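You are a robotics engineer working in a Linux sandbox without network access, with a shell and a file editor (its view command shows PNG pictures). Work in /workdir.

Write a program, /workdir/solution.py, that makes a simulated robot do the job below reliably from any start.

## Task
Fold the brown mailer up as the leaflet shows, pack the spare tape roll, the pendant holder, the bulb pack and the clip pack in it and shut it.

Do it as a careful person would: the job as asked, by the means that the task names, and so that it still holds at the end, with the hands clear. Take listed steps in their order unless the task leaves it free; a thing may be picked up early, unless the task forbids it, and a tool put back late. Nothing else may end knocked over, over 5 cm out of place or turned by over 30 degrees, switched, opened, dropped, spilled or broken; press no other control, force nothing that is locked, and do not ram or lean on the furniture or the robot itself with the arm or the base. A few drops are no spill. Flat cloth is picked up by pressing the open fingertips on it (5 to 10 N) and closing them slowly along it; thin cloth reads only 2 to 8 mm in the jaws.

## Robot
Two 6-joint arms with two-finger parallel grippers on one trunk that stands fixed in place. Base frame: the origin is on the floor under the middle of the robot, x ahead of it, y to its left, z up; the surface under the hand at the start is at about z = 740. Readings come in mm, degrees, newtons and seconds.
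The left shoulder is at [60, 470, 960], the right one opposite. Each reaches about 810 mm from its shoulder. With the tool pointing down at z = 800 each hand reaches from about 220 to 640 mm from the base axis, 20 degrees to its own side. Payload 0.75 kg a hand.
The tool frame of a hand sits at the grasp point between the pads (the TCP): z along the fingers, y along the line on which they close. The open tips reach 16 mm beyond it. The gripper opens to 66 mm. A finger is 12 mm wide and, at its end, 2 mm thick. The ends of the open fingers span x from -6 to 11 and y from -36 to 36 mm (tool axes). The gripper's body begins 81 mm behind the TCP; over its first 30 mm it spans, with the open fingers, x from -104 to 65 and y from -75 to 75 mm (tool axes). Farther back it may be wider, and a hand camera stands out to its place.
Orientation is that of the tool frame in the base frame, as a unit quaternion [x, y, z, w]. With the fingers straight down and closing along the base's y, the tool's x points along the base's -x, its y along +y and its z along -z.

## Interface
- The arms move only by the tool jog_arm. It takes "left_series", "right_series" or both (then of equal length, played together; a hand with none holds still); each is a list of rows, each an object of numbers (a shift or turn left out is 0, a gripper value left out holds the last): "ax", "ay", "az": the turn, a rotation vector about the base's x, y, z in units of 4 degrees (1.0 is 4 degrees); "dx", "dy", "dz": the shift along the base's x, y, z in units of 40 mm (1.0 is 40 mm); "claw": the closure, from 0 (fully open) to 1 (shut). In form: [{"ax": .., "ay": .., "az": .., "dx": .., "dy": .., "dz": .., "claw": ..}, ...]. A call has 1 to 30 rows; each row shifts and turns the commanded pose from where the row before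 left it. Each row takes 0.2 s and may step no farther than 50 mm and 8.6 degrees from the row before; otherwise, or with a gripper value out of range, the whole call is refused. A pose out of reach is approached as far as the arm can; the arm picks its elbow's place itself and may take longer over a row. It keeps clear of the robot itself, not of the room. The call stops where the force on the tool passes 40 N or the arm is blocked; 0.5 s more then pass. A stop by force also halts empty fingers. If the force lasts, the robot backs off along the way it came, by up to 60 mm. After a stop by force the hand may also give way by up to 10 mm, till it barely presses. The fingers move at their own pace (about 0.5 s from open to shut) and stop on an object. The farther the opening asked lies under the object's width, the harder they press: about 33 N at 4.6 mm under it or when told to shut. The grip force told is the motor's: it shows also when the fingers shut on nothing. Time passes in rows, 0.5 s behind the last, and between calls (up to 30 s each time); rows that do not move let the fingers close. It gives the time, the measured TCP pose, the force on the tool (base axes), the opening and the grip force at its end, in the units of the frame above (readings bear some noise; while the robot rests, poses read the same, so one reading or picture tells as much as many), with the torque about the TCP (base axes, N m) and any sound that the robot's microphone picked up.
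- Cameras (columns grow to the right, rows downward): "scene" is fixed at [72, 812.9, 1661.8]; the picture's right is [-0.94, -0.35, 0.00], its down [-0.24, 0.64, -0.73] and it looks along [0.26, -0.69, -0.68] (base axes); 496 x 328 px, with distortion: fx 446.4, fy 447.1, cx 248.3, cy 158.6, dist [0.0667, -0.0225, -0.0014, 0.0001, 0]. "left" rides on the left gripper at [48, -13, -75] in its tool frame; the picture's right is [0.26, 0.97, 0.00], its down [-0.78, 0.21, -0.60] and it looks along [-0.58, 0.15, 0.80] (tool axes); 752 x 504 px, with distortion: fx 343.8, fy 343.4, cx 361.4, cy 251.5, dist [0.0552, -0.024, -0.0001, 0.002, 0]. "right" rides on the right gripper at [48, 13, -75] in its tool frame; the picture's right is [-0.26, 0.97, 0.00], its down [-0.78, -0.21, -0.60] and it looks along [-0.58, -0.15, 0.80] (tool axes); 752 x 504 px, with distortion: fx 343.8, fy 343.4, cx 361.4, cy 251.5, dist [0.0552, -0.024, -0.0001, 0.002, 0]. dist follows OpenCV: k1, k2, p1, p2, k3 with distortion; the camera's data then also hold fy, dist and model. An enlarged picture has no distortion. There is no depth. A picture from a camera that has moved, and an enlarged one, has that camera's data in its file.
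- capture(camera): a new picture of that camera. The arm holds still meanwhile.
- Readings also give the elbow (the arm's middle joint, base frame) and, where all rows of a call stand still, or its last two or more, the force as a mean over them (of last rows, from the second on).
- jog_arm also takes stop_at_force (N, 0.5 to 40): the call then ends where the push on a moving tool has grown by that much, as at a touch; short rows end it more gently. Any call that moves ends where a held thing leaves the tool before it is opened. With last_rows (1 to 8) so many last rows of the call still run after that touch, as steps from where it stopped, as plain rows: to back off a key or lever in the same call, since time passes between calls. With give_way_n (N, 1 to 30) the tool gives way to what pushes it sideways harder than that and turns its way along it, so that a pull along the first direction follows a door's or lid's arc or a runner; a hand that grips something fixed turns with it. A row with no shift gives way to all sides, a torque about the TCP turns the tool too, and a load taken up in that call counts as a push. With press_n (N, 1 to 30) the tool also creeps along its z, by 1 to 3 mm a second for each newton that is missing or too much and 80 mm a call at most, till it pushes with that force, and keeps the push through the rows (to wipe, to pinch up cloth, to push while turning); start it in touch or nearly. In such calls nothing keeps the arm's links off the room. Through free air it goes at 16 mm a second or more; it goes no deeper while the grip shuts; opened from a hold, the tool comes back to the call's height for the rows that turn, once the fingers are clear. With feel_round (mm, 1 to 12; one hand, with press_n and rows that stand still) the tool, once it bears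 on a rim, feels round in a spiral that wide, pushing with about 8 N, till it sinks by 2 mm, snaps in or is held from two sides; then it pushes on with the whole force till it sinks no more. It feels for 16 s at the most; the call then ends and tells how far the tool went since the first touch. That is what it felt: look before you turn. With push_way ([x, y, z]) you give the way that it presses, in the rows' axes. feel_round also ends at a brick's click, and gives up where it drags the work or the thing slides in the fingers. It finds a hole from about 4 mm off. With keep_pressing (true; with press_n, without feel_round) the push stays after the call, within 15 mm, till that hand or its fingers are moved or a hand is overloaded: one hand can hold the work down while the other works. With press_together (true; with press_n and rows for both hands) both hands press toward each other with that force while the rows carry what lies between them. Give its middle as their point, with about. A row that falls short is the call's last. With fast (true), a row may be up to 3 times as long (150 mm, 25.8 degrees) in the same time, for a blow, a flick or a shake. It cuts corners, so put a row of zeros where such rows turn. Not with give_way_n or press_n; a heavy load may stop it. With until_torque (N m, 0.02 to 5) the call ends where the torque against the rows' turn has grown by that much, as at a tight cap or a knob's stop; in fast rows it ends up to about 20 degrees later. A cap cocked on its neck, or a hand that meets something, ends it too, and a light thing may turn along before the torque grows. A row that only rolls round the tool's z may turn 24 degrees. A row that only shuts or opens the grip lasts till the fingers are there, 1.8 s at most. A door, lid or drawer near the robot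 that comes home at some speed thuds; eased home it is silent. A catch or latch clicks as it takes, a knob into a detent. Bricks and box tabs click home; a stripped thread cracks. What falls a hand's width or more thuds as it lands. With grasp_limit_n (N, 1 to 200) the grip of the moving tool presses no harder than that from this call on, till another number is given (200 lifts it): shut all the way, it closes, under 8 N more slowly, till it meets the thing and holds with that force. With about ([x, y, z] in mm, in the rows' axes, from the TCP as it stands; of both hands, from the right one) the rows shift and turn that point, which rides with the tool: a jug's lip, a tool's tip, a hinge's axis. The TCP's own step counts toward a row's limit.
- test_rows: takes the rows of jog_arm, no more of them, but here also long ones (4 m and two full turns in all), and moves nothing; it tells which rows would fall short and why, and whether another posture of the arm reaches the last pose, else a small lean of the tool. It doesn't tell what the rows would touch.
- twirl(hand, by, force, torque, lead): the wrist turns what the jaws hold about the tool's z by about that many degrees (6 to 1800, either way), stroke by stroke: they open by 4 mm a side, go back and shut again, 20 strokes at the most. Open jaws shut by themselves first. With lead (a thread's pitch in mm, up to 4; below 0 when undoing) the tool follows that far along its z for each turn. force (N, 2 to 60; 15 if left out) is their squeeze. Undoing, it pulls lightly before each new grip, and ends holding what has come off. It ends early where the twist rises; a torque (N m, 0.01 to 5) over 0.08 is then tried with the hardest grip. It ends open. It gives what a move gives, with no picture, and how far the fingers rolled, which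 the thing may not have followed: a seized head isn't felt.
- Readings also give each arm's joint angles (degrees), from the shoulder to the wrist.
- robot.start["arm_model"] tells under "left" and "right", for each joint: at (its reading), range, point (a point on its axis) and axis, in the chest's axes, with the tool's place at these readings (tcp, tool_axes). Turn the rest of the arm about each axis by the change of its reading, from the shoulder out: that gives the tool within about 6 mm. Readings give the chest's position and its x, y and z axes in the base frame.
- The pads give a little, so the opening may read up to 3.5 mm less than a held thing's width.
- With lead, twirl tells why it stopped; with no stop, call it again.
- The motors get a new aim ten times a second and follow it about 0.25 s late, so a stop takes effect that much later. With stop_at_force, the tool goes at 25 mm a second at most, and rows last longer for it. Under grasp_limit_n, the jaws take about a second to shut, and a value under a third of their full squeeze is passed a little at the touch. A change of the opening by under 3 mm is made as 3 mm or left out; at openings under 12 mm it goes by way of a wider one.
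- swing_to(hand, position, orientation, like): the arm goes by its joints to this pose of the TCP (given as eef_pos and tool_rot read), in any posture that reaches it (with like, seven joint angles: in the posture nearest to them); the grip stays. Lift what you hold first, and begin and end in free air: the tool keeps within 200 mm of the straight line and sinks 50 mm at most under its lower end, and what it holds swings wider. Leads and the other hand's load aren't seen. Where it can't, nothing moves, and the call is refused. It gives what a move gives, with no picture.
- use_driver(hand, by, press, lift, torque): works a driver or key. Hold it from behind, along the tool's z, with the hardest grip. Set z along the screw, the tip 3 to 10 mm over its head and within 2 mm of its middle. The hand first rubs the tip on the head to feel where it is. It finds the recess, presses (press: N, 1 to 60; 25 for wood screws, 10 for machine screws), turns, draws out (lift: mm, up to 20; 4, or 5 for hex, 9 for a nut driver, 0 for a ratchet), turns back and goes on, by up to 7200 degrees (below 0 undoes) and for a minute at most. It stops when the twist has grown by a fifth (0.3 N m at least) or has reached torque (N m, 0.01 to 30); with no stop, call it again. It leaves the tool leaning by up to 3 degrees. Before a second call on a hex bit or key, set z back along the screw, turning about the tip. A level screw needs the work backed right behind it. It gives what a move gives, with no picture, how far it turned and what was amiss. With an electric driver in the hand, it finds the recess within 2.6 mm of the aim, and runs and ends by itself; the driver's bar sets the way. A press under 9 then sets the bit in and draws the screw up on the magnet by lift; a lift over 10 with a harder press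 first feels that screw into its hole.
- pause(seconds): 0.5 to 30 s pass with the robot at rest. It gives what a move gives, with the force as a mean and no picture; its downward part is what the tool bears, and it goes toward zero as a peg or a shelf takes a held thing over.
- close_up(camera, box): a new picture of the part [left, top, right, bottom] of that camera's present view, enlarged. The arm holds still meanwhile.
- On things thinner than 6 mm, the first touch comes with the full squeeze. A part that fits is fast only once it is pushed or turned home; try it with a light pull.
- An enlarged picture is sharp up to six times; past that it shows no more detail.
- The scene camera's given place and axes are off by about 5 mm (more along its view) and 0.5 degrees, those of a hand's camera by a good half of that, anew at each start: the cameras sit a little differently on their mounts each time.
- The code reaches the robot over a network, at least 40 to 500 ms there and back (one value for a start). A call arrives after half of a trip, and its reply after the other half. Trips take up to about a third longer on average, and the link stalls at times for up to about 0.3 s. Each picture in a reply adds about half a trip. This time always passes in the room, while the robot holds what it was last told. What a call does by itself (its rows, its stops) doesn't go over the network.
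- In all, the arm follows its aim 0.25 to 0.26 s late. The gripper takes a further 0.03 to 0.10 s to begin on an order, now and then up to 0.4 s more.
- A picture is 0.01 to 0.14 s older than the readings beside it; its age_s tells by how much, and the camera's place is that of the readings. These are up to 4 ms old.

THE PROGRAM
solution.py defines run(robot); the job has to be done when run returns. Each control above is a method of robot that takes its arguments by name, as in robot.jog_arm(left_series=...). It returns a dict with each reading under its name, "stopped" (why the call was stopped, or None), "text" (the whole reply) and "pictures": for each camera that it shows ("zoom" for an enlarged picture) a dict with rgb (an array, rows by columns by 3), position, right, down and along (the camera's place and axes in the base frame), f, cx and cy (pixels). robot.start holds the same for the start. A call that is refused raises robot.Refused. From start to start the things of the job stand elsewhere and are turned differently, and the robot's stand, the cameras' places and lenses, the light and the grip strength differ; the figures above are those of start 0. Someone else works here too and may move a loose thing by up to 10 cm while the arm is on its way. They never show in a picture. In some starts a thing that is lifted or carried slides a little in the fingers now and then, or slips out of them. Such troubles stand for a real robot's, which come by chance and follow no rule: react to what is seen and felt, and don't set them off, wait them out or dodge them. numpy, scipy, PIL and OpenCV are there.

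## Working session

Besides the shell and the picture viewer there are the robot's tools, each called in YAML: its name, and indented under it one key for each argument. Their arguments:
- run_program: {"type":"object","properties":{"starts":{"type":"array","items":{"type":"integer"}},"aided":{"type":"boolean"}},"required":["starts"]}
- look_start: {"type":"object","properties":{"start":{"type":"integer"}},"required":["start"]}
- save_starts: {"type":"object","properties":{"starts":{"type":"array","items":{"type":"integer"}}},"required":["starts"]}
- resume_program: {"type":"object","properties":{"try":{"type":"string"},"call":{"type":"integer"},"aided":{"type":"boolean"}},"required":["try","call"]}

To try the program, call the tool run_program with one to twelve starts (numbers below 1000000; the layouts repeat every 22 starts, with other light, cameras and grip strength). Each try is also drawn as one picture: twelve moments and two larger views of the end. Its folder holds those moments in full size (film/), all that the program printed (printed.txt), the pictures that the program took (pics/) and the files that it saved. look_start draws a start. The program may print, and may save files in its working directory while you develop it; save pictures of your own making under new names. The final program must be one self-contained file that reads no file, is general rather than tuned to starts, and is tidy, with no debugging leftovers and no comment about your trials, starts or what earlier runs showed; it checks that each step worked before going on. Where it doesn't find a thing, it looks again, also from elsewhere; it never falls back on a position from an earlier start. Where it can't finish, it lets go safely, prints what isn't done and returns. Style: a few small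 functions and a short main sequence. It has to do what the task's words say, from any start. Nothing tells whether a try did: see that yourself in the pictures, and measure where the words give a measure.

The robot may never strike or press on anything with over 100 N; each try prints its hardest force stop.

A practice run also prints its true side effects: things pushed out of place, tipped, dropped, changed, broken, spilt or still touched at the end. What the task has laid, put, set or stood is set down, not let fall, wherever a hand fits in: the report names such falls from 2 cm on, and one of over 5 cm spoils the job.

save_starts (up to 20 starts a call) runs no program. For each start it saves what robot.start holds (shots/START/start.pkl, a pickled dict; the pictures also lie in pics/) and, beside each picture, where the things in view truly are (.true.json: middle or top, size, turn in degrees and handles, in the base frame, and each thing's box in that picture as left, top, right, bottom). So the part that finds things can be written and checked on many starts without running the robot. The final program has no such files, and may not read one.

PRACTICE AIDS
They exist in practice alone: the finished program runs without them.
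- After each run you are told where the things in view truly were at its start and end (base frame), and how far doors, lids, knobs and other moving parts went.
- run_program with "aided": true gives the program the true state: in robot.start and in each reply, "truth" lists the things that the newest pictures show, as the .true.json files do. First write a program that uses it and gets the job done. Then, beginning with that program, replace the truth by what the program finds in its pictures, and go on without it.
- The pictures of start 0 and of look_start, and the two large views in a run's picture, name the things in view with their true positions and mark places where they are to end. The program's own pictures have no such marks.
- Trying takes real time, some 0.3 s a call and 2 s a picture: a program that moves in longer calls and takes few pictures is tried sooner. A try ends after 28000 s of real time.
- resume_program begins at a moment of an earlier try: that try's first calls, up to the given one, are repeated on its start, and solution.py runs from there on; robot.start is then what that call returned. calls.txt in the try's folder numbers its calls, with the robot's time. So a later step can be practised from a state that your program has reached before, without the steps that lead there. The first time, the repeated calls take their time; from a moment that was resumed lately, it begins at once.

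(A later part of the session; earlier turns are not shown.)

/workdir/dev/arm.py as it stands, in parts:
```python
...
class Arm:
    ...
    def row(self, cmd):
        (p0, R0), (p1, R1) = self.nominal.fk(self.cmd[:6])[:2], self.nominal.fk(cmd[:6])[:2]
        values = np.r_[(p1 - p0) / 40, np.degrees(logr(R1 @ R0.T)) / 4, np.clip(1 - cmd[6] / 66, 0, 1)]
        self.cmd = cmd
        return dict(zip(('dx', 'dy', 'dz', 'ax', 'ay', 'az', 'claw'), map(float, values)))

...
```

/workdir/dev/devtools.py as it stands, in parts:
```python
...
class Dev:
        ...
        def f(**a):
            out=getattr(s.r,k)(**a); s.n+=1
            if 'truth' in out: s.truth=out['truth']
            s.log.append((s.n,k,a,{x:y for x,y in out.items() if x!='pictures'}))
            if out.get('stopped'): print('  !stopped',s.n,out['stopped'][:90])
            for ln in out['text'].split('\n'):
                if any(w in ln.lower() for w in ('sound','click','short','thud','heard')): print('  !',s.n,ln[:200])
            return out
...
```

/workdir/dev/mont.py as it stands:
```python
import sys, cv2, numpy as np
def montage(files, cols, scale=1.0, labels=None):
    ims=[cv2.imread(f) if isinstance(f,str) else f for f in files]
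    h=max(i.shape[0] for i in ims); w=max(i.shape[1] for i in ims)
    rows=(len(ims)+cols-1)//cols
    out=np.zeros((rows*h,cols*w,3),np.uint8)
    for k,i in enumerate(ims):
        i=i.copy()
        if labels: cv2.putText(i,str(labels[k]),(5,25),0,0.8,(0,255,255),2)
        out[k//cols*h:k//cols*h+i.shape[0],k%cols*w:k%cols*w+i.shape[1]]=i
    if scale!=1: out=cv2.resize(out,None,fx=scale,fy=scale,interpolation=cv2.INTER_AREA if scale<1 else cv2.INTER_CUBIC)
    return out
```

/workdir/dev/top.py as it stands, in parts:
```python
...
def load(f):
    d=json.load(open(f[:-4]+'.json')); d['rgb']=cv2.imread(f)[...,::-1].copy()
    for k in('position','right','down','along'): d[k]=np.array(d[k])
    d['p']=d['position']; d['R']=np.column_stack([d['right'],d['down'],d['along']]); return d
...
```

```bash
cd /workdir && cat dev/devtools.py dev/exp28.py dev/exp29.py dev/exp22.py dev/exp26.py dev/fake.py dev/m.py dev/lg.py dev/mk.sh
```

```text
# ---------------------------------------------------------------- development only
import os, traceback, io, sys
np.set_printoptions(precision=1, suppress=True, linewidth=160)
_L = {'back wall':(56.5,0),'front wall':(-56.5,0),'left outer wall':(0,93.3),'right outer wall':(0,-93.3)}
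_N = {'back wall':'back','front wall':'front','lid':'lid','tuck flap':'tuck'}
for _s in ('left','right'):
    for _a,_b in (('outer wall','outer'),('wall top','top'),('inner wall','inner'),('back ear','bear'),('front ear','fear'),('lid wing','wing')):
        _N[f'{_s} {_a}']=_b+_s[0].upper()
class Dev:
    def __init__(s, robot):
        s.r=robot; s.start=robot.start; s.Refused=robot.Refused; s.n=0; s.truth=robot.start.get('truth',[]); s.log=[]
    def __getattr__(s,k):
        def f(**a):
            out=getattr(s.r,k)(**a); s.n+=1
            if 'truth' in out: s.truth=out['truth']
            s.log.append((s.n,k,a,{x:y for x,y in out.items() if x!='pictures'}))
            if out.get('stopped'): print('  !stopped',s.n,out['stopped'][:90])
            for ln in out['text'].split('\n'):
                if any(w in ln.lower() for w in ('sound','click','short','thud','heard')): print('  !',s.n,ln[:200])
            return out
        return f
def tpose(T):
    A=[];B=[]
    for t in T:
        n=t['name'][13:]
        if 'pivot' in t and n in _L: A.append(_L[n]);B.append(t['pivot'][:2])
        if t['name']=='brown mailer': A.append((0,0));B.append(t['centre'][:2]);y0=t['yaw']+90;c0=t['centre'][:2]
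    A=np.array(A,float);B=np.array(B)
    return least_squares(lambda x:np.r_[(on_table(x,A)[:,:2]-B).ravel(),x[2]-y0],[*c0,y0]).x
def tstate(rig):
    T=rig.robot.truth; m=[t for t in T if t['name']=='brown mailer']
    s=f"M{[int(v) for v in m[0]['centre']]} y{m[0]['yaw']+90:.0f} t{m[0]['tilt']} " if m else ''
    return s+' '.join(f"{_N[t['name'][13:]]}={t['now']:.0f}" for t in sorted(T,key=lambda t:_N.get(t['name'][13:],'')) if 'now' in t and abs(t['now'])>=2.5)
def zoom(rig,c,w=130,cam='scene'):
    d=rig.scenepic; q=project(d,np.array(c,float)); h=w*d['f']/np.linalg.norm(np.array(c)-d['p'])
    H,W=d['rgb'].shape[:2]; h=min(h,W/2-1); x=np.clip(q[0]-h,0,W-2*h); y=np.clip(q[1]-h*.66,0,H-h*1.32)
    return rig.picture('scene',[int(x),int(y),int(x+2*h),int(y+1.32*h)])
def ckpt(rig,name):
    r=rig.robot; rig.robot=None
    os.makedirs('ck',exist_ok=True)
    pickle.dump((r.n,{k:(v.__dict__ if k=='box' else v) for k,v in rig.__dict__.items() if k not in('left','right','arms')},[{k:(v.__dict__ if isinstance(v,Chain) else v) for k,v in a.__dict__.items()} for a in rig.arms]),open(f'ck_{name}.pkl','wb'))
    rig.robot=r; print('CK',name,r.n)
def restore(robot,path):
    n,d,arms=pickle.load(open(path,'rb')); rig=Rig.__new__(Rig); rig.__dict__.update(d); rig.robot=robot; robot.n=n; rig.arms=[]
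    for s in arms:
        a=Arm.__new__(Arm); a.push=np.zeros(3); a.pusher=np.zeros(3); a.__dict__.update(s)
        for k in('nominal','true'): c=Chain.__new__(Chain); c.__dict__.update(s[k]); setattr(a,k,c)
        if len(a.cmd)==6: a.width=66*(1-a.claw); a.cmd=np.r_[a.cmd,a.width]
        rig.arms.append(a)
    if 'box' in d: rig.box=Mailer(d['box']['pose']); rig.box.__dict__.update(d['box'])
    rig.left,rig.right=rig.arms; return rig
def run(robot):
    dev=Dev(robot)
    try: main(dev)
    except Exception: print([f'{f.name}:{f.lineno}' for f in traceback.extract_tb(sys.exc_info()[2])][1:],traceback.format_exc().splitlines()[-1][:150])
    pickle.dump(dev.log,open('log.pkl','wb'))
def rep(rig,box,arm,z=0,c=(0,0,40),w=230):
    rig.picture(arm.name); p,R=arm.pose(); h=arm.opening/2*R[:,1]; i=lambda v:str(np.round(v).astype(int).tolist()).replace(' ','')
    if z: T=rig.robot.truth; zoom(rig,box.at(*c),w); rig.robot.truth=T+[t for t in rig.robot.truth if t['name'] not in [u['name'] for u in T]]
    print(rig.robot.n,arm.name[0],arm.opening,*( [i(box.local(p-h)),i(box.local(p+h))] if arm.opening>5 else [i(box.local(p))]),'F'+i(arm.force),tstate(rig))
def sync(rig,box,*arms):
    T={}; pics=[]; arms=arms or rig.arms
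    for arm in arms:
        pics.append(watch(rig,arm)); T.update({t['name']:t for t in rig.robot.truth})
    park(rig,*arms)
    rig.picture('scene'); T.update({t['name']:t for t in rig.robot.truth})
    rig.robot.truth=list(T.values()); before=(box.pose.copy(),dict(box.angles)); box.pose=tpose(rig.robot.truth); seen={}
    for t in T.values():
        if 'now' in t: seen[_N[t['name'][13:]]]=t['now']
    box.angles.update(seen)
    pickle.dump(dict(pics=pics,before=before,pose=box.pose,angles=dict(box.angles),seen=seen),open(f'sync_{rig.robot.n}.pkl','wb'))
    print(rig.robot.n,'sync',box.pose,tstate(rig).split(' t',1)[1])
def tab(rig,box,arm,note=''):
    rig.picture(arm.name); A={_N[t['name'][13:]]:t['now'] for t in rig.robot.truth if 'now' in t}; box.angles.update(A)
    p,R=arm.pose(); n='RL'[arm.side>0]
    print(rig.robot.n,note,'op',arm.opening,box.local(p),'F',arm.force,[A.get(k) for k in('outer'+n,'top'+n,'inner'+n,'back','front')],'tab',box.local(box.on('inner'+n,0,218.4*arm.side,0))[1:])
def titem(rig,name):
    for cam in ('scene','left','right'):
        rig.picture(cam)
        for t in rig.robot.truth:
            if t['name'].endswith(name): return np.array([*t['centre'][:2],(t['yaw']+90)%180-90 if 'pack' in name else 0.])
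def main(robot):
    rig=restore(robot,'/workdir/runs/052_start13/ck_flat.pkl'); box=rig.box; L,R=rig.arms; sync(rig,box)
    for a in rig.arms:
        pinch_up(rig,box,a,-8,215.4,180,36); sync(rig,box)
    ckpt(rig,'inner')
    fold_wall(rig,box,L,R,'back'); sync(rig,box); ckpt(rig,'back')
    centre(rig,box,382)
    fold_wall(rig,box,L,R,'front'); sync(rig,box); ckpt(rig,'front')
    for a,b in((L,R),(R,L)):
        pin(rig,box,b,-5,25,0,12,180)
        fold_ear(rig,box,a,'back',160); fold_ear(rig,box,a,'front',135)
        if a is R: stand_wall(rig,box,a,'back'); stand_wall(rig,box,a,'front')
        park(rig,a); unpin(rig,box,b); sync(rig,box); ckpt(rig,'ears'+a.name)
    pin(rig,box,R,-1,25,-62,29,-140,14,0)
    scoop_side(rig,box,L); roll_side(rig,box,L); latch_side(rig,box,L); unpin(rig,box,R); park(rig,R); press_side(rig,box,L); sync(rig,box); ckpt(rig,'sideL')
    hold_side(rig,box,L)
    scoop_side(rig,box,R); roll_side(rig,box,R); latch_side(rig,box,R); 
    rig.grip([L],40,200); lift(rig,L); park(rig,L); press_side(rig,box,R); sync(rig,box); ckpt(rig,'sides')
    zoom(rig,box.at(0,0,40),200)
def main(robot):
    rig=restore(robot,'/workdir/runs/050_start13/ck_sideL.pkl'); box=rig.box
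    L,R=rig.arms
    for name,arm,x in (('bulb pack',R,360),('clip pack',R,480),('tape roll',L,360),('pendant holder',L,480)):
        shift_item(rig,arm,name,titem(rig,name),np.array([x,480*arm.side,0.])); park(rig,arm)
    sync(rig,box)
    pinch_up(rig,box,R,-8,215.4,180,34); sync(rig,box)
    hold_side(rig,box,L)
    for low in (.5,1.2,0,2):
        try: scoop_side(rig,box,R,low)
        except Failed as e: print(e); lift(rig,R)
        sync(rig,box,R)
        if box.angles['outerR']>15: break
    rig.grip([R],10); p,Q,*_=side_pose(box,R,20,18,72,20,52,10); rig.swing(R,p+box.at(0,-30,30)-box.at(0,0,0),Q)
    roll_side(rig,box,R); latch_side(rig,box,R); 
    rig.grip([L],40,200); lift(rig,L); park(rig,L); press_side(rig,box,R); sync(rig,box); ckpt(rig,'sides')
    zoom(rig,box.at(0,0,40),200)
def main(robot):
    rig=Rig(robot); pose=tpose(robot.truth); box=rig.box=Mailer(pose); L,R=rig.arms
    park(rig,L,R)
    pic=rig.picture('scene'); m=match_outline(pic,pose,(8,6,4,3,3)); rig.scene=m['x']; rig.scenepic=rig.place(pic,'scene')
    for a in rig.arms:
        calibrate(rig,a,pose); park(rig,a)
    ckpt(rig,'cal')
    for name,arm,x in (('bulb pack',R,360),('clip pack',R,480),('tape roll',L,360),('pendant holder',L,480)):
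        shift_item(rig,arm,name,titem(rig,name),np.array([x,480*arm.side,0.])); park(rig,arm)
    sync(rig,box); centre(rig,box,350); ckpt(rig,'flat')
    for a in rig.arms:
        pinch_up(rig,box,a,-8,215.4,180,50); sync(rig,box)
    ckpt(rig,'inner')
    fold_wall(rig,box,L,R,'back'); sync(rig,box); ckpt(rig,'back')
    centre(rig,box,382)
    fold_wall(rig,box,L,R,'front'); sync(rig,box); ckpt(rig,'front')
    for a,b in((L,R),(R,L)):
        pin(rig,box,b,-5,25,0,12,180)
        fold_ear(rig,box,a,'back'); fold_ear(rig,box,a,'front'); park(rig,a); unpin(rig,box,b); sync(rig,box); ckpt(rig,'ears'+a.name)
    pin(rig,box,R,2,28,-60,30,180,14,20)
    scoop_side(rig,box,L); roll_side(rig,box,L); latch_side(rig,box,L); unpin(rig,box,R); park(rig,R); press_side(rig,box,L); sync(rig,box); ckpt(rig,'sideL')
    hold_side(rig,box,L)
    scoop_side(rig,box,R); roll_side(rig,box,R); latch_side(rig,box,R); 
    rig.grip([L],40,200); lift(rig,L); park(rig,L); press_side(rig,box,R); sync(rig,box); ckpt(rig,'sides')
    zoom(rig,box.at(0,0,40),200)
def main(robot):
    rig=restore(robot,'/workdir/runs/052_start13/ck_flat.pkl'); box=rig.box; L,R=rig.arms
    for a in rig.arms:
        pinch_up(rig,box,a,-8,215.4,180,36); sync(rig,box)
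    ckpt(rig,'inner')
    fold_wall(rig,box,L,R,'back'); sync(rig,box); ckpt(rig,'back')
    centre(rig,box,382)
    fold_wall(rig,box,L,R,'front'); sync(rig,box); ckpt(rig,'front')
    for a,b in((L,R),(R,L)):
        pin(rig,box,b,-5,25,0,12,180)
        fold_ear(rig,box,a,'back'); fold_ear(rig,box,a,'front',135); park(rig,a); unpin(rig,box,b); sync(rig,box); ckpt(rig,'ears'+a.name)
    pin(rig,box,R,-1,25,-62,29,-140,14,0)
    scoop_side(rig,box,L); roll_side(rig,box,L); latch_side(rig,box,L); unpin(rig,box,R); park(rig,R); press_side(rig,box,L); sync(rig,box); ckpt(rig,'sideL')
    hold_side(rig,box,L)
    scoop_side(rig,box,R); roll_side(rig,box,R); latch_side(rig,box,R); 
    rig.grip([L],40,200); lift(rig,L); park(rig,L); press_side(rig,box,R); sync(rig,box); ckpt(rig,'sides')
    zoom(rig,box.at(0,0,40),200)
"""dry run of solution.py: perfect arms, no pictures; reports table/platform/hand clearances"""
import sys, runpy, numpy as np, pickle, traceback
from scipy.spatial import cKDTree
src=open('/workdir/solution.py').read(); G={'__name__':'sol'}; exec(compile(src,'solution.py','exec'),G)
def hull(op):
    P=[]
    for d in np.arange(10,96,10):
        w=6+22*min(d,70)/70; t=min(1.5+20.5*d/50,25)
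        P+=[(x+2.9*(d<30),s*(op/2+t),d) for x in(-w,w) for s in(-1,1)]
    P+=[(x,y,d) for x in(-22,22) for y in np.linspace(-75,75,7) for d in(95,122)]
    P+=[(x,y,d) for x in(45,65) for y in(-30,0,30) for d in(85,105)]
    P+=[(x,y,d) for x in(-104,-70,-40) for y in(-22,22) for d in(125,165)]
    P+=[(x,y,d) for x in(-30,30) for y in(-30,30) for d in(150,185,216,245)]
    P=np.array(P,float); P[:,2]=16-P[:,2]; return P
def pts(a,q):
    p,R=a.true.fk(q[:6])[:2]; return p+hull(q[6] if len(q)>6 else a.width)@R.T
worst={}
import cv2
def samp(poly):
    poly=np.float32(poly); lo,hi=poly.min(0),poly.max(0)
    P=[(u,v,0) for u in np.linspace(lo[0],hi[0],int((hi[0]-lo[0])/8)+2) for v in np.linspace(lo[1],hi[1],int((hi[1]-lo[1])/8)+2) if cv2.pointPolygonTest(poly,(float(u),float(v)),True)>-.1]
    return np.array(P+[(*q,0) for q in poly])
SAMP={n:samp(p[3]) for n,p in G['PANELS'].items()}
def check(rig,qs):
    P={a:pts(a,qs.get(a,a.q)) for a in rig.arms}
    fr=[f for f in traceback.extract_stack() if f.filename=='solution.py' and f.name not in ('move','swing','play','grip','settle')][:3]; key='/'.join(f'{f.name}:{f.lineno}' for f in fr)
    out={'hands':cKDTree(P[rig.left]).query(P[rig.right])[0].min()-25}
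    for a in qs:
        out['table'+a.name[0]]=P[a][:,2].min()-742; out['platform'+a.name[0]]=np.maximum(188-P[a][:,0],-1e9).__neg__().clip(None,1e9).__array__()[P[a][:,2]<843].min() if (P[a][:,2]<843).any() else 99
    box=getattr(rig,'box',None)
    if box is not None:
        F=box.frames()
        for a in qs:
            p,R=a.true.fk(qs[a][:6])[:2]; op=qs[a][6]/2 if len(qs[a])>6 else a.width/2
            for n,S in SAMP.items():
                T=((S@F[n][0].T+F[n][1])-p)@R; T[:,2]=16-T[:,2]; T[:,1]=abs(T[:,1])
                for part,lo,hi in (('rail',(-22,-1e3,95),(22,75,122)),('cam',(20,-1e3,82),(65,30,108)),('dummy',(-104,-1e3,125),(-20,22,165)),('body',(-30,-1e3,122),(30,30,245)),('finger',(-24,op,50),(24,op+24,95))):
                    d=np.maximum(np.array(lo)-T,T-np.array(hi)).max(1).min()-4
                    if d<0: out[a.name[0]+part+'-'+n]=d
    for k,v in out.items():
        if v<0: worst[(key,k)]=min(worst.get((key,k),0),round(v))
Rig=G['Rig']
def play(rig,cmds,**o):
    n=max(len(c) for c in cmds.values()); rig.robot.n+=1; rig.robot.rows+=n
    for k in range(n):
        check(rig,{a:c[min(k,len(c)-1)] for a,c in cmds.items()})
    for a,c in cmds.items(): a.cmd=c[-1]; a.q=a.goal.copy(); a.opening=62. if o.get('grasp_limit_n',200)<20 else a.width
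def swing(rig,arm,p,R,flip=False):
    q=arm.solve(p,R,arm.nominal.posture(p-R@G['TIP'],R,flip)); rig.robot.n+=1
    if '-q' in sys.argv: print('swing',arm.name,np.round(q))
    arm.q=arm.goal=q; arm.cmd=np.r_[q,arm.width]; check(rig,{arm:q})
def commands(a,path,relax):
    a.goal=path[-1][:6]; a.push=path[-1][6:9]; a.width=path[-1][9]; return [np.r_[p[:6],p[9]] for p in path]
G['Arm'].commands=commands
Rig.clicks=property(lambda s:s.robot.n); Rig.call=lambda *a,**k:{}; Rig.play=play; Rig.swing=swing; Rig.picture=lambda *a,**k:None
for k in('rep','sync','zoom','ckpt','shot','tab'): G[k]=lambda *a,**k:None
G['match_outline']=lambda *a:{'x':np.zeros(6)}; G['calibrate']=lambda *a:None; Rig.place=lambda *a:None; G['tpose']=lambda *a:np.array([342,-2,11.]); G['titem']=lambda rig,n:np.array([400,-300 if 'pack' in n else 300,0.])
G['tstate']=lambda *a:''; G['tangle']=lambda *a:0
class Rb:
    n=0;rows=0;start=pickle.load(open('/workdir/shots/13/start.pkl','rb')); truth=[]
    class Refused(Exception): pass
    def pause(s,**k): return {}
rb=Rb()
try: G['main'](rb)
except Exception: print([f'{f.name}:{f.lineno}' for f in traceback.extract_tb(sys.exc_info()[2])][1:],traceback.format_exc().splitlines()[-1])
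print('dry ok, rows',rb.rows); by={}
for (k,w),v in worst.items(): by.setdefault(k,[]).append(f'{w}{v}')
for k,v in by.items(): print(' ',k,*v)
import sys,glob,cv2; sys.path.insert(0,'/workdir/dev')
from mont import montage
run=glob.glob(f'/workdir/runs/{sys.argv[1]}_*')[0]; cols=int(sys.argv[2]); sc=float(sys.argv[3])
fs=sorted(glob.glob(run+'/pics/*.png')); sel=sys.argv[4:]
if sel==['z']: fs=[f for f in fs if 'zoom' in f]
elif sel: fs=[f for f in fs if str(int(f.split('/')[-1].split('_')[0])) in sel]
cv2.imwrite('/workdir/v/a.png',montage(fs,cols,sc,[f.split('/')[-1][:-4] for f in fs]))
import sys,glob,pickle,numpy as np
run=glob.glob(f'/workdir/runs/{sys.argv[1]}_*')[0]; a,b=int(sys.argv[2]),int(sys.argv[3]); h=sys.argv[4] if len(sys.argv)>4 else 'left'
for n,k,arg,o in pickle.load(open(run+'/log.pkl','rb')):
    if a<=n<=b and h+'_opening' in o:
        r=arg.get(h+'_series',[])
        print(n,k[:3],len(r),arg.get('grasp_limit_n',''),'t%.1f'%o['time_s'],o[h+'_eef_pos'],'op',o[h+'_opening'],'g',o[h+'_grasp_force'],'F',o[h+'_force'],'T',o[h+'_wrist_torque'])
cd /workdir; cat dev/base.py dev/arm.py dev/model.py dev/cal.py dev/steps.py $(for f in "$@"; do echo dev/$f.py; done) dev/devtools.py > solution.py; python3 -c "
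import runpy; runpy.run_path('solution.py')"
```

```bash
cd /workdir && ls runs | tail -12 && ls runs/058_start13 && ls start0 start0/pics && ls v | head -50
```

```text
047_start13
048_start13
049_start13
050_start13
051_start13
052_start13
053_start13
054_start13
055_start13
056_start13
057_start13
058_start13
calls.txt
ck
ck_sides.pkl
film
film.png
log.pkl
pics
printed.txt
solution.py
sync_462.pkl
sync_483.pkl
sync_507.pkl
sync_528.pkl
sync_546.pkl
sync_567.pkl
sync_619.pkl
start0:
pics

start0/pics:
000_left.json
000_left.png
000_right.json
000_right.png
000_scene.json
000_scene.png
a.png
b.png
top.png
```

```bash
cd /workdir && ls runs/058_start13/pics | tail -8; tail -15 runs/058_start13/printed.txt; python3 - <<'E'
import glob,cv2
fs=sorted(glob.glob('runs/058_start13/pics/*.png'))[-4:]
import sys; sys.path.insert(0,'dev')
from mont import montage
cv2.imwrite('v/a.png',montage(fs,2,0.9,[f.split('/')[-1] for f in fs]))
E
```

```text
671_left.json
671_left.png
674_right.json
674_right.png
677_scene.json
677_scene.png
678_zoom.json
678_zoom.png
567 sync [390.4  -5.8   0.9] 0 back=88 bearL=90 fearL=90 front=88 innerL=88 outerL=90 topL=92
572 r 56.4 [1,-105,45] [-3,-65,85] F[-4,-6,2] M[392, -4, 742] y1 t0 bearL=90 bearR=90 fearL=90 fearR=90 innerL=88 innerR=24 outerL=90 outerR=90 topL=92 topR=30
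574 r 35.1 [1,-94,38] [-1,-60,44] F[-4,-4,4] M[392, -4, 742] y1 t0 bearL=90 bearR=90 fearL=90 fearR=90 innerL=88 innerR=27 outerL=90 outerR=90 topL=92 topR=99
579 squeezed op 20.9 [ -6.  -87.5  26.2] F [-0.2 -0.2 -0.5] [88.9, 91.3, 71.6, None, None] tab [-68.8   2.5]
581 stroked op 21.3 [ -9.3 -87.1  19.5] F [-1.9 -3.5 25.2] [88.9, 89.7, 73.8, None, None] tab [-69.4   2.5]
584 open op 21.5 [ -4.8 -86.   19.2] F [-4.7 -5.2  8.2] [88.9, 89.2, 74.5, None, None] tab [-69.6   2.5]
  !stopped 585 stopped in row 4 (right hand): the held thing left the tool; the commanded pose is now the
589 squeezed op 12.5 [ -4.3 -89.5  27.6] F [-1.6 -2.1 -0.2] [90.0, 70.1, 104.0, None, None] tab [-80.7   2.2]
  ! 590 heard: click, click
591 stroked op 8.9 [ -7.3 -90.9  16.4] F [-0.2 -5.  24.1] [90.0, 80.8, 99.6, None, None] tab [-86.9   0.6]
594 open op 19.6 [ -3.7 -88.6  12.1] F [-2.6 -4.5  2.1] [89.6, 80.8, 98.4, None, None] tab [-85.6   0.7]
608 pressed op 0.0 [ -7.3 -90.2  62.4] F [ 9.7  4.5 25.5] [89.6, 95.0, 85.3, 89.3, 89.3] tab [-86.7  -1.1]
610 free op 0.0 [ -3.5 -87.6  98.5] F [ 2.3  2.2 -1.4] [89.6, 95.0, 85.3, 89.3, 89.3] tab [-86.7  -1.1]
619 sync [388.6  -6.4   0.3] 0 back=89 bearR=90 fearL=90 fearR=90 front=89 innerR=85 outerL=90 outerR=90 topL=90 topR=95
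CK sides 619
```

View /workdir/v/a.png

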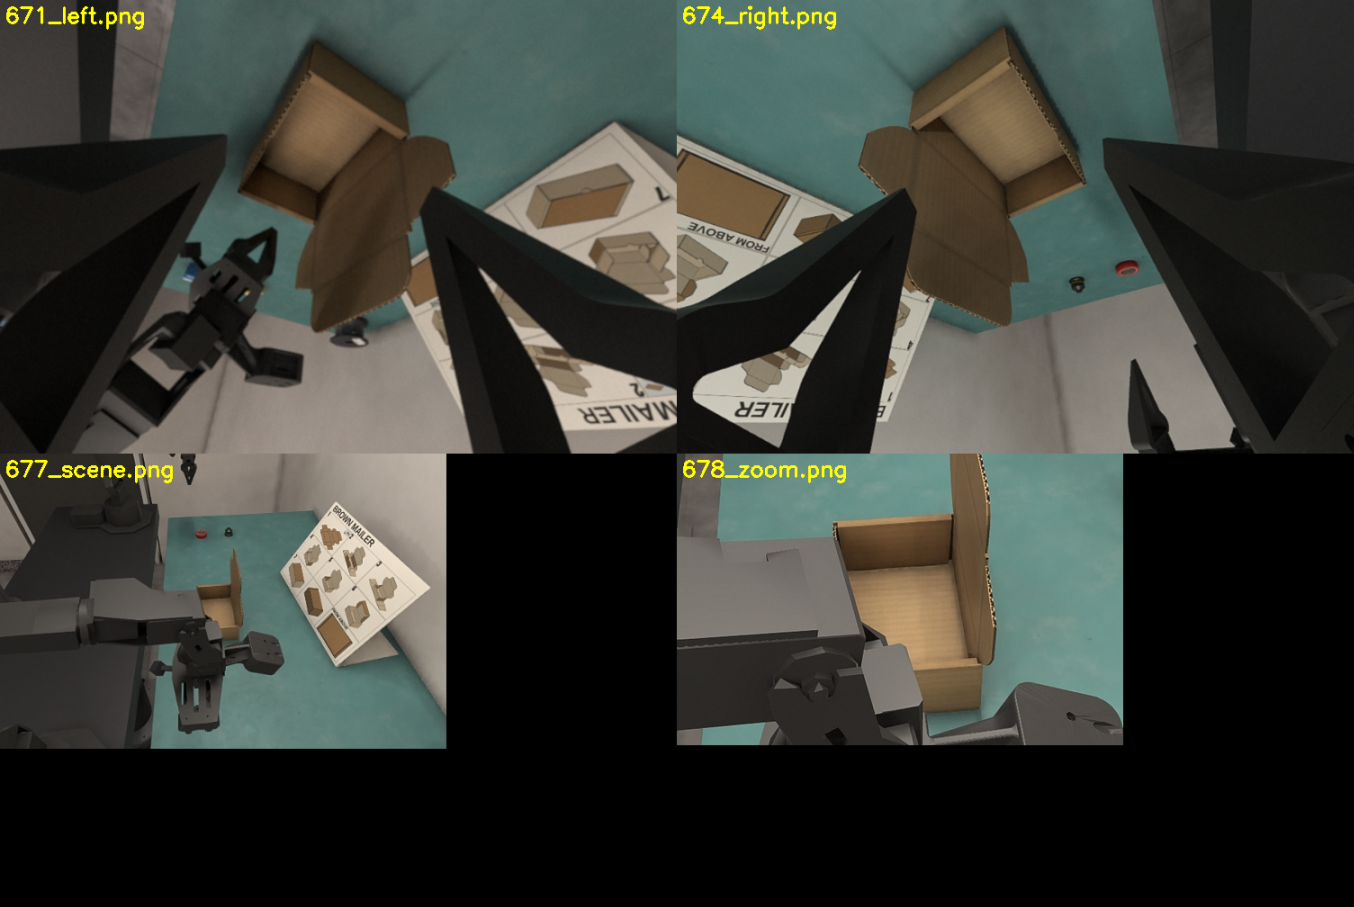

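```bash
cd /workdir
python3 - <<'E'
import glob,cv2,json,numpy as np
fs=sorted(glob.glob('runs/058_start13/pics/*.json'))[:30]
print([f.split('/')[-1] for f in fs])
d=json.load(open('shots/13/pics/000_scene.true.json')) if glob.glob('shots/13/pics/000_scene.true.json') else None
for t in d['things']:
    if 'mailer' not in t['name']: print(t)
# biggest views of the holder / others among the saved starts
best={}
for f in glob.glob('shots/*/pics/*.true.json'):
    for t in json.load(open(f))['things']:
        if 'mailer' in t['name'] or 'box' not in t: continue
        b=t['box']; best.setdefault(t['name'],[]).append(((b[2]-b[0])*(b[3]-b[1]),f,b))
rows=[]
for n,l in best.items():
    if not any(k in n for k in('tape','holder','pack')): continue
    l.sort(reverse=True); row=[]
    for a,f,b in l[:6]:
        im=cv2.imread(f.replace('.true.json','.png')); c=((b[0]+b[2])/2,(b[1]+b[3])/2)
        row.append(cv2.resize(cv2.getRectSubPix(im,(100,100),c),(200,200),interpolation=cv2.INTER_CUBIC))
    rows.append(np.hstack(row))
cv2.imwrite('v/a.png',np.vstack(rows))
E
```

```text
['457_right.json', '458_scene.json', '472_scene.json', '486_scene.json', '497_scene.json', '513_left.json', '516_right.json', '519_scene.json', '530_right.json', '534_left.json', '537_right.json', '540_scene.json', '556_right.json', '558_right.json', '559_zoom.json', '562_right.json', '564_scene.json', '577_right.json', '579_right.json', '580_zoom.json', '583_right.json', '585_scene.json', '595_right.json', '597_right.json', '598_zoom.json', '601_right.json', '603_scene.json', '616_right.json', '618_right.json', '619_zoom.json']
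{'name': 'spare tape roll', 'centre': [335.0, 346.0, 748.0], 'size': [49.0, 49.0, 17.0], 'yaw': 62.0, 'tilt': 0, 'foot_top_z': [740.0, 757.0], 'box': [211, 105, 224, 115]}
{'name': 'pendant holder', 'centre': [542.0, 233.0, 756.0], 'size': [38.0, 38.0, 32.0], 'yaw': -69.0, 'tilt': 0, 'foot_top_z': [740.0, 772.0], 'box': [275, 119, 285, 131]}
{'name': 'bulb pack', 'centre': [413.0, -310.0, 755.0], 'size': [56.0, 30.0, 30.0], 'yaw': -80.0, 'tilt': 0, 'foot_top_z': [740.0, 770.0], 'box': [252, 263, 273, 297]}
{'name': 'clip pack', 'centre': [509.0, -315.0, 751.0], 'size': [50.0, 36.0, 22.0], 'yaw': -84.0, 'tilt': 0, 'foot_top_z': [740.0, 762.0], 'box': [295, 264, 318, 294]}
```

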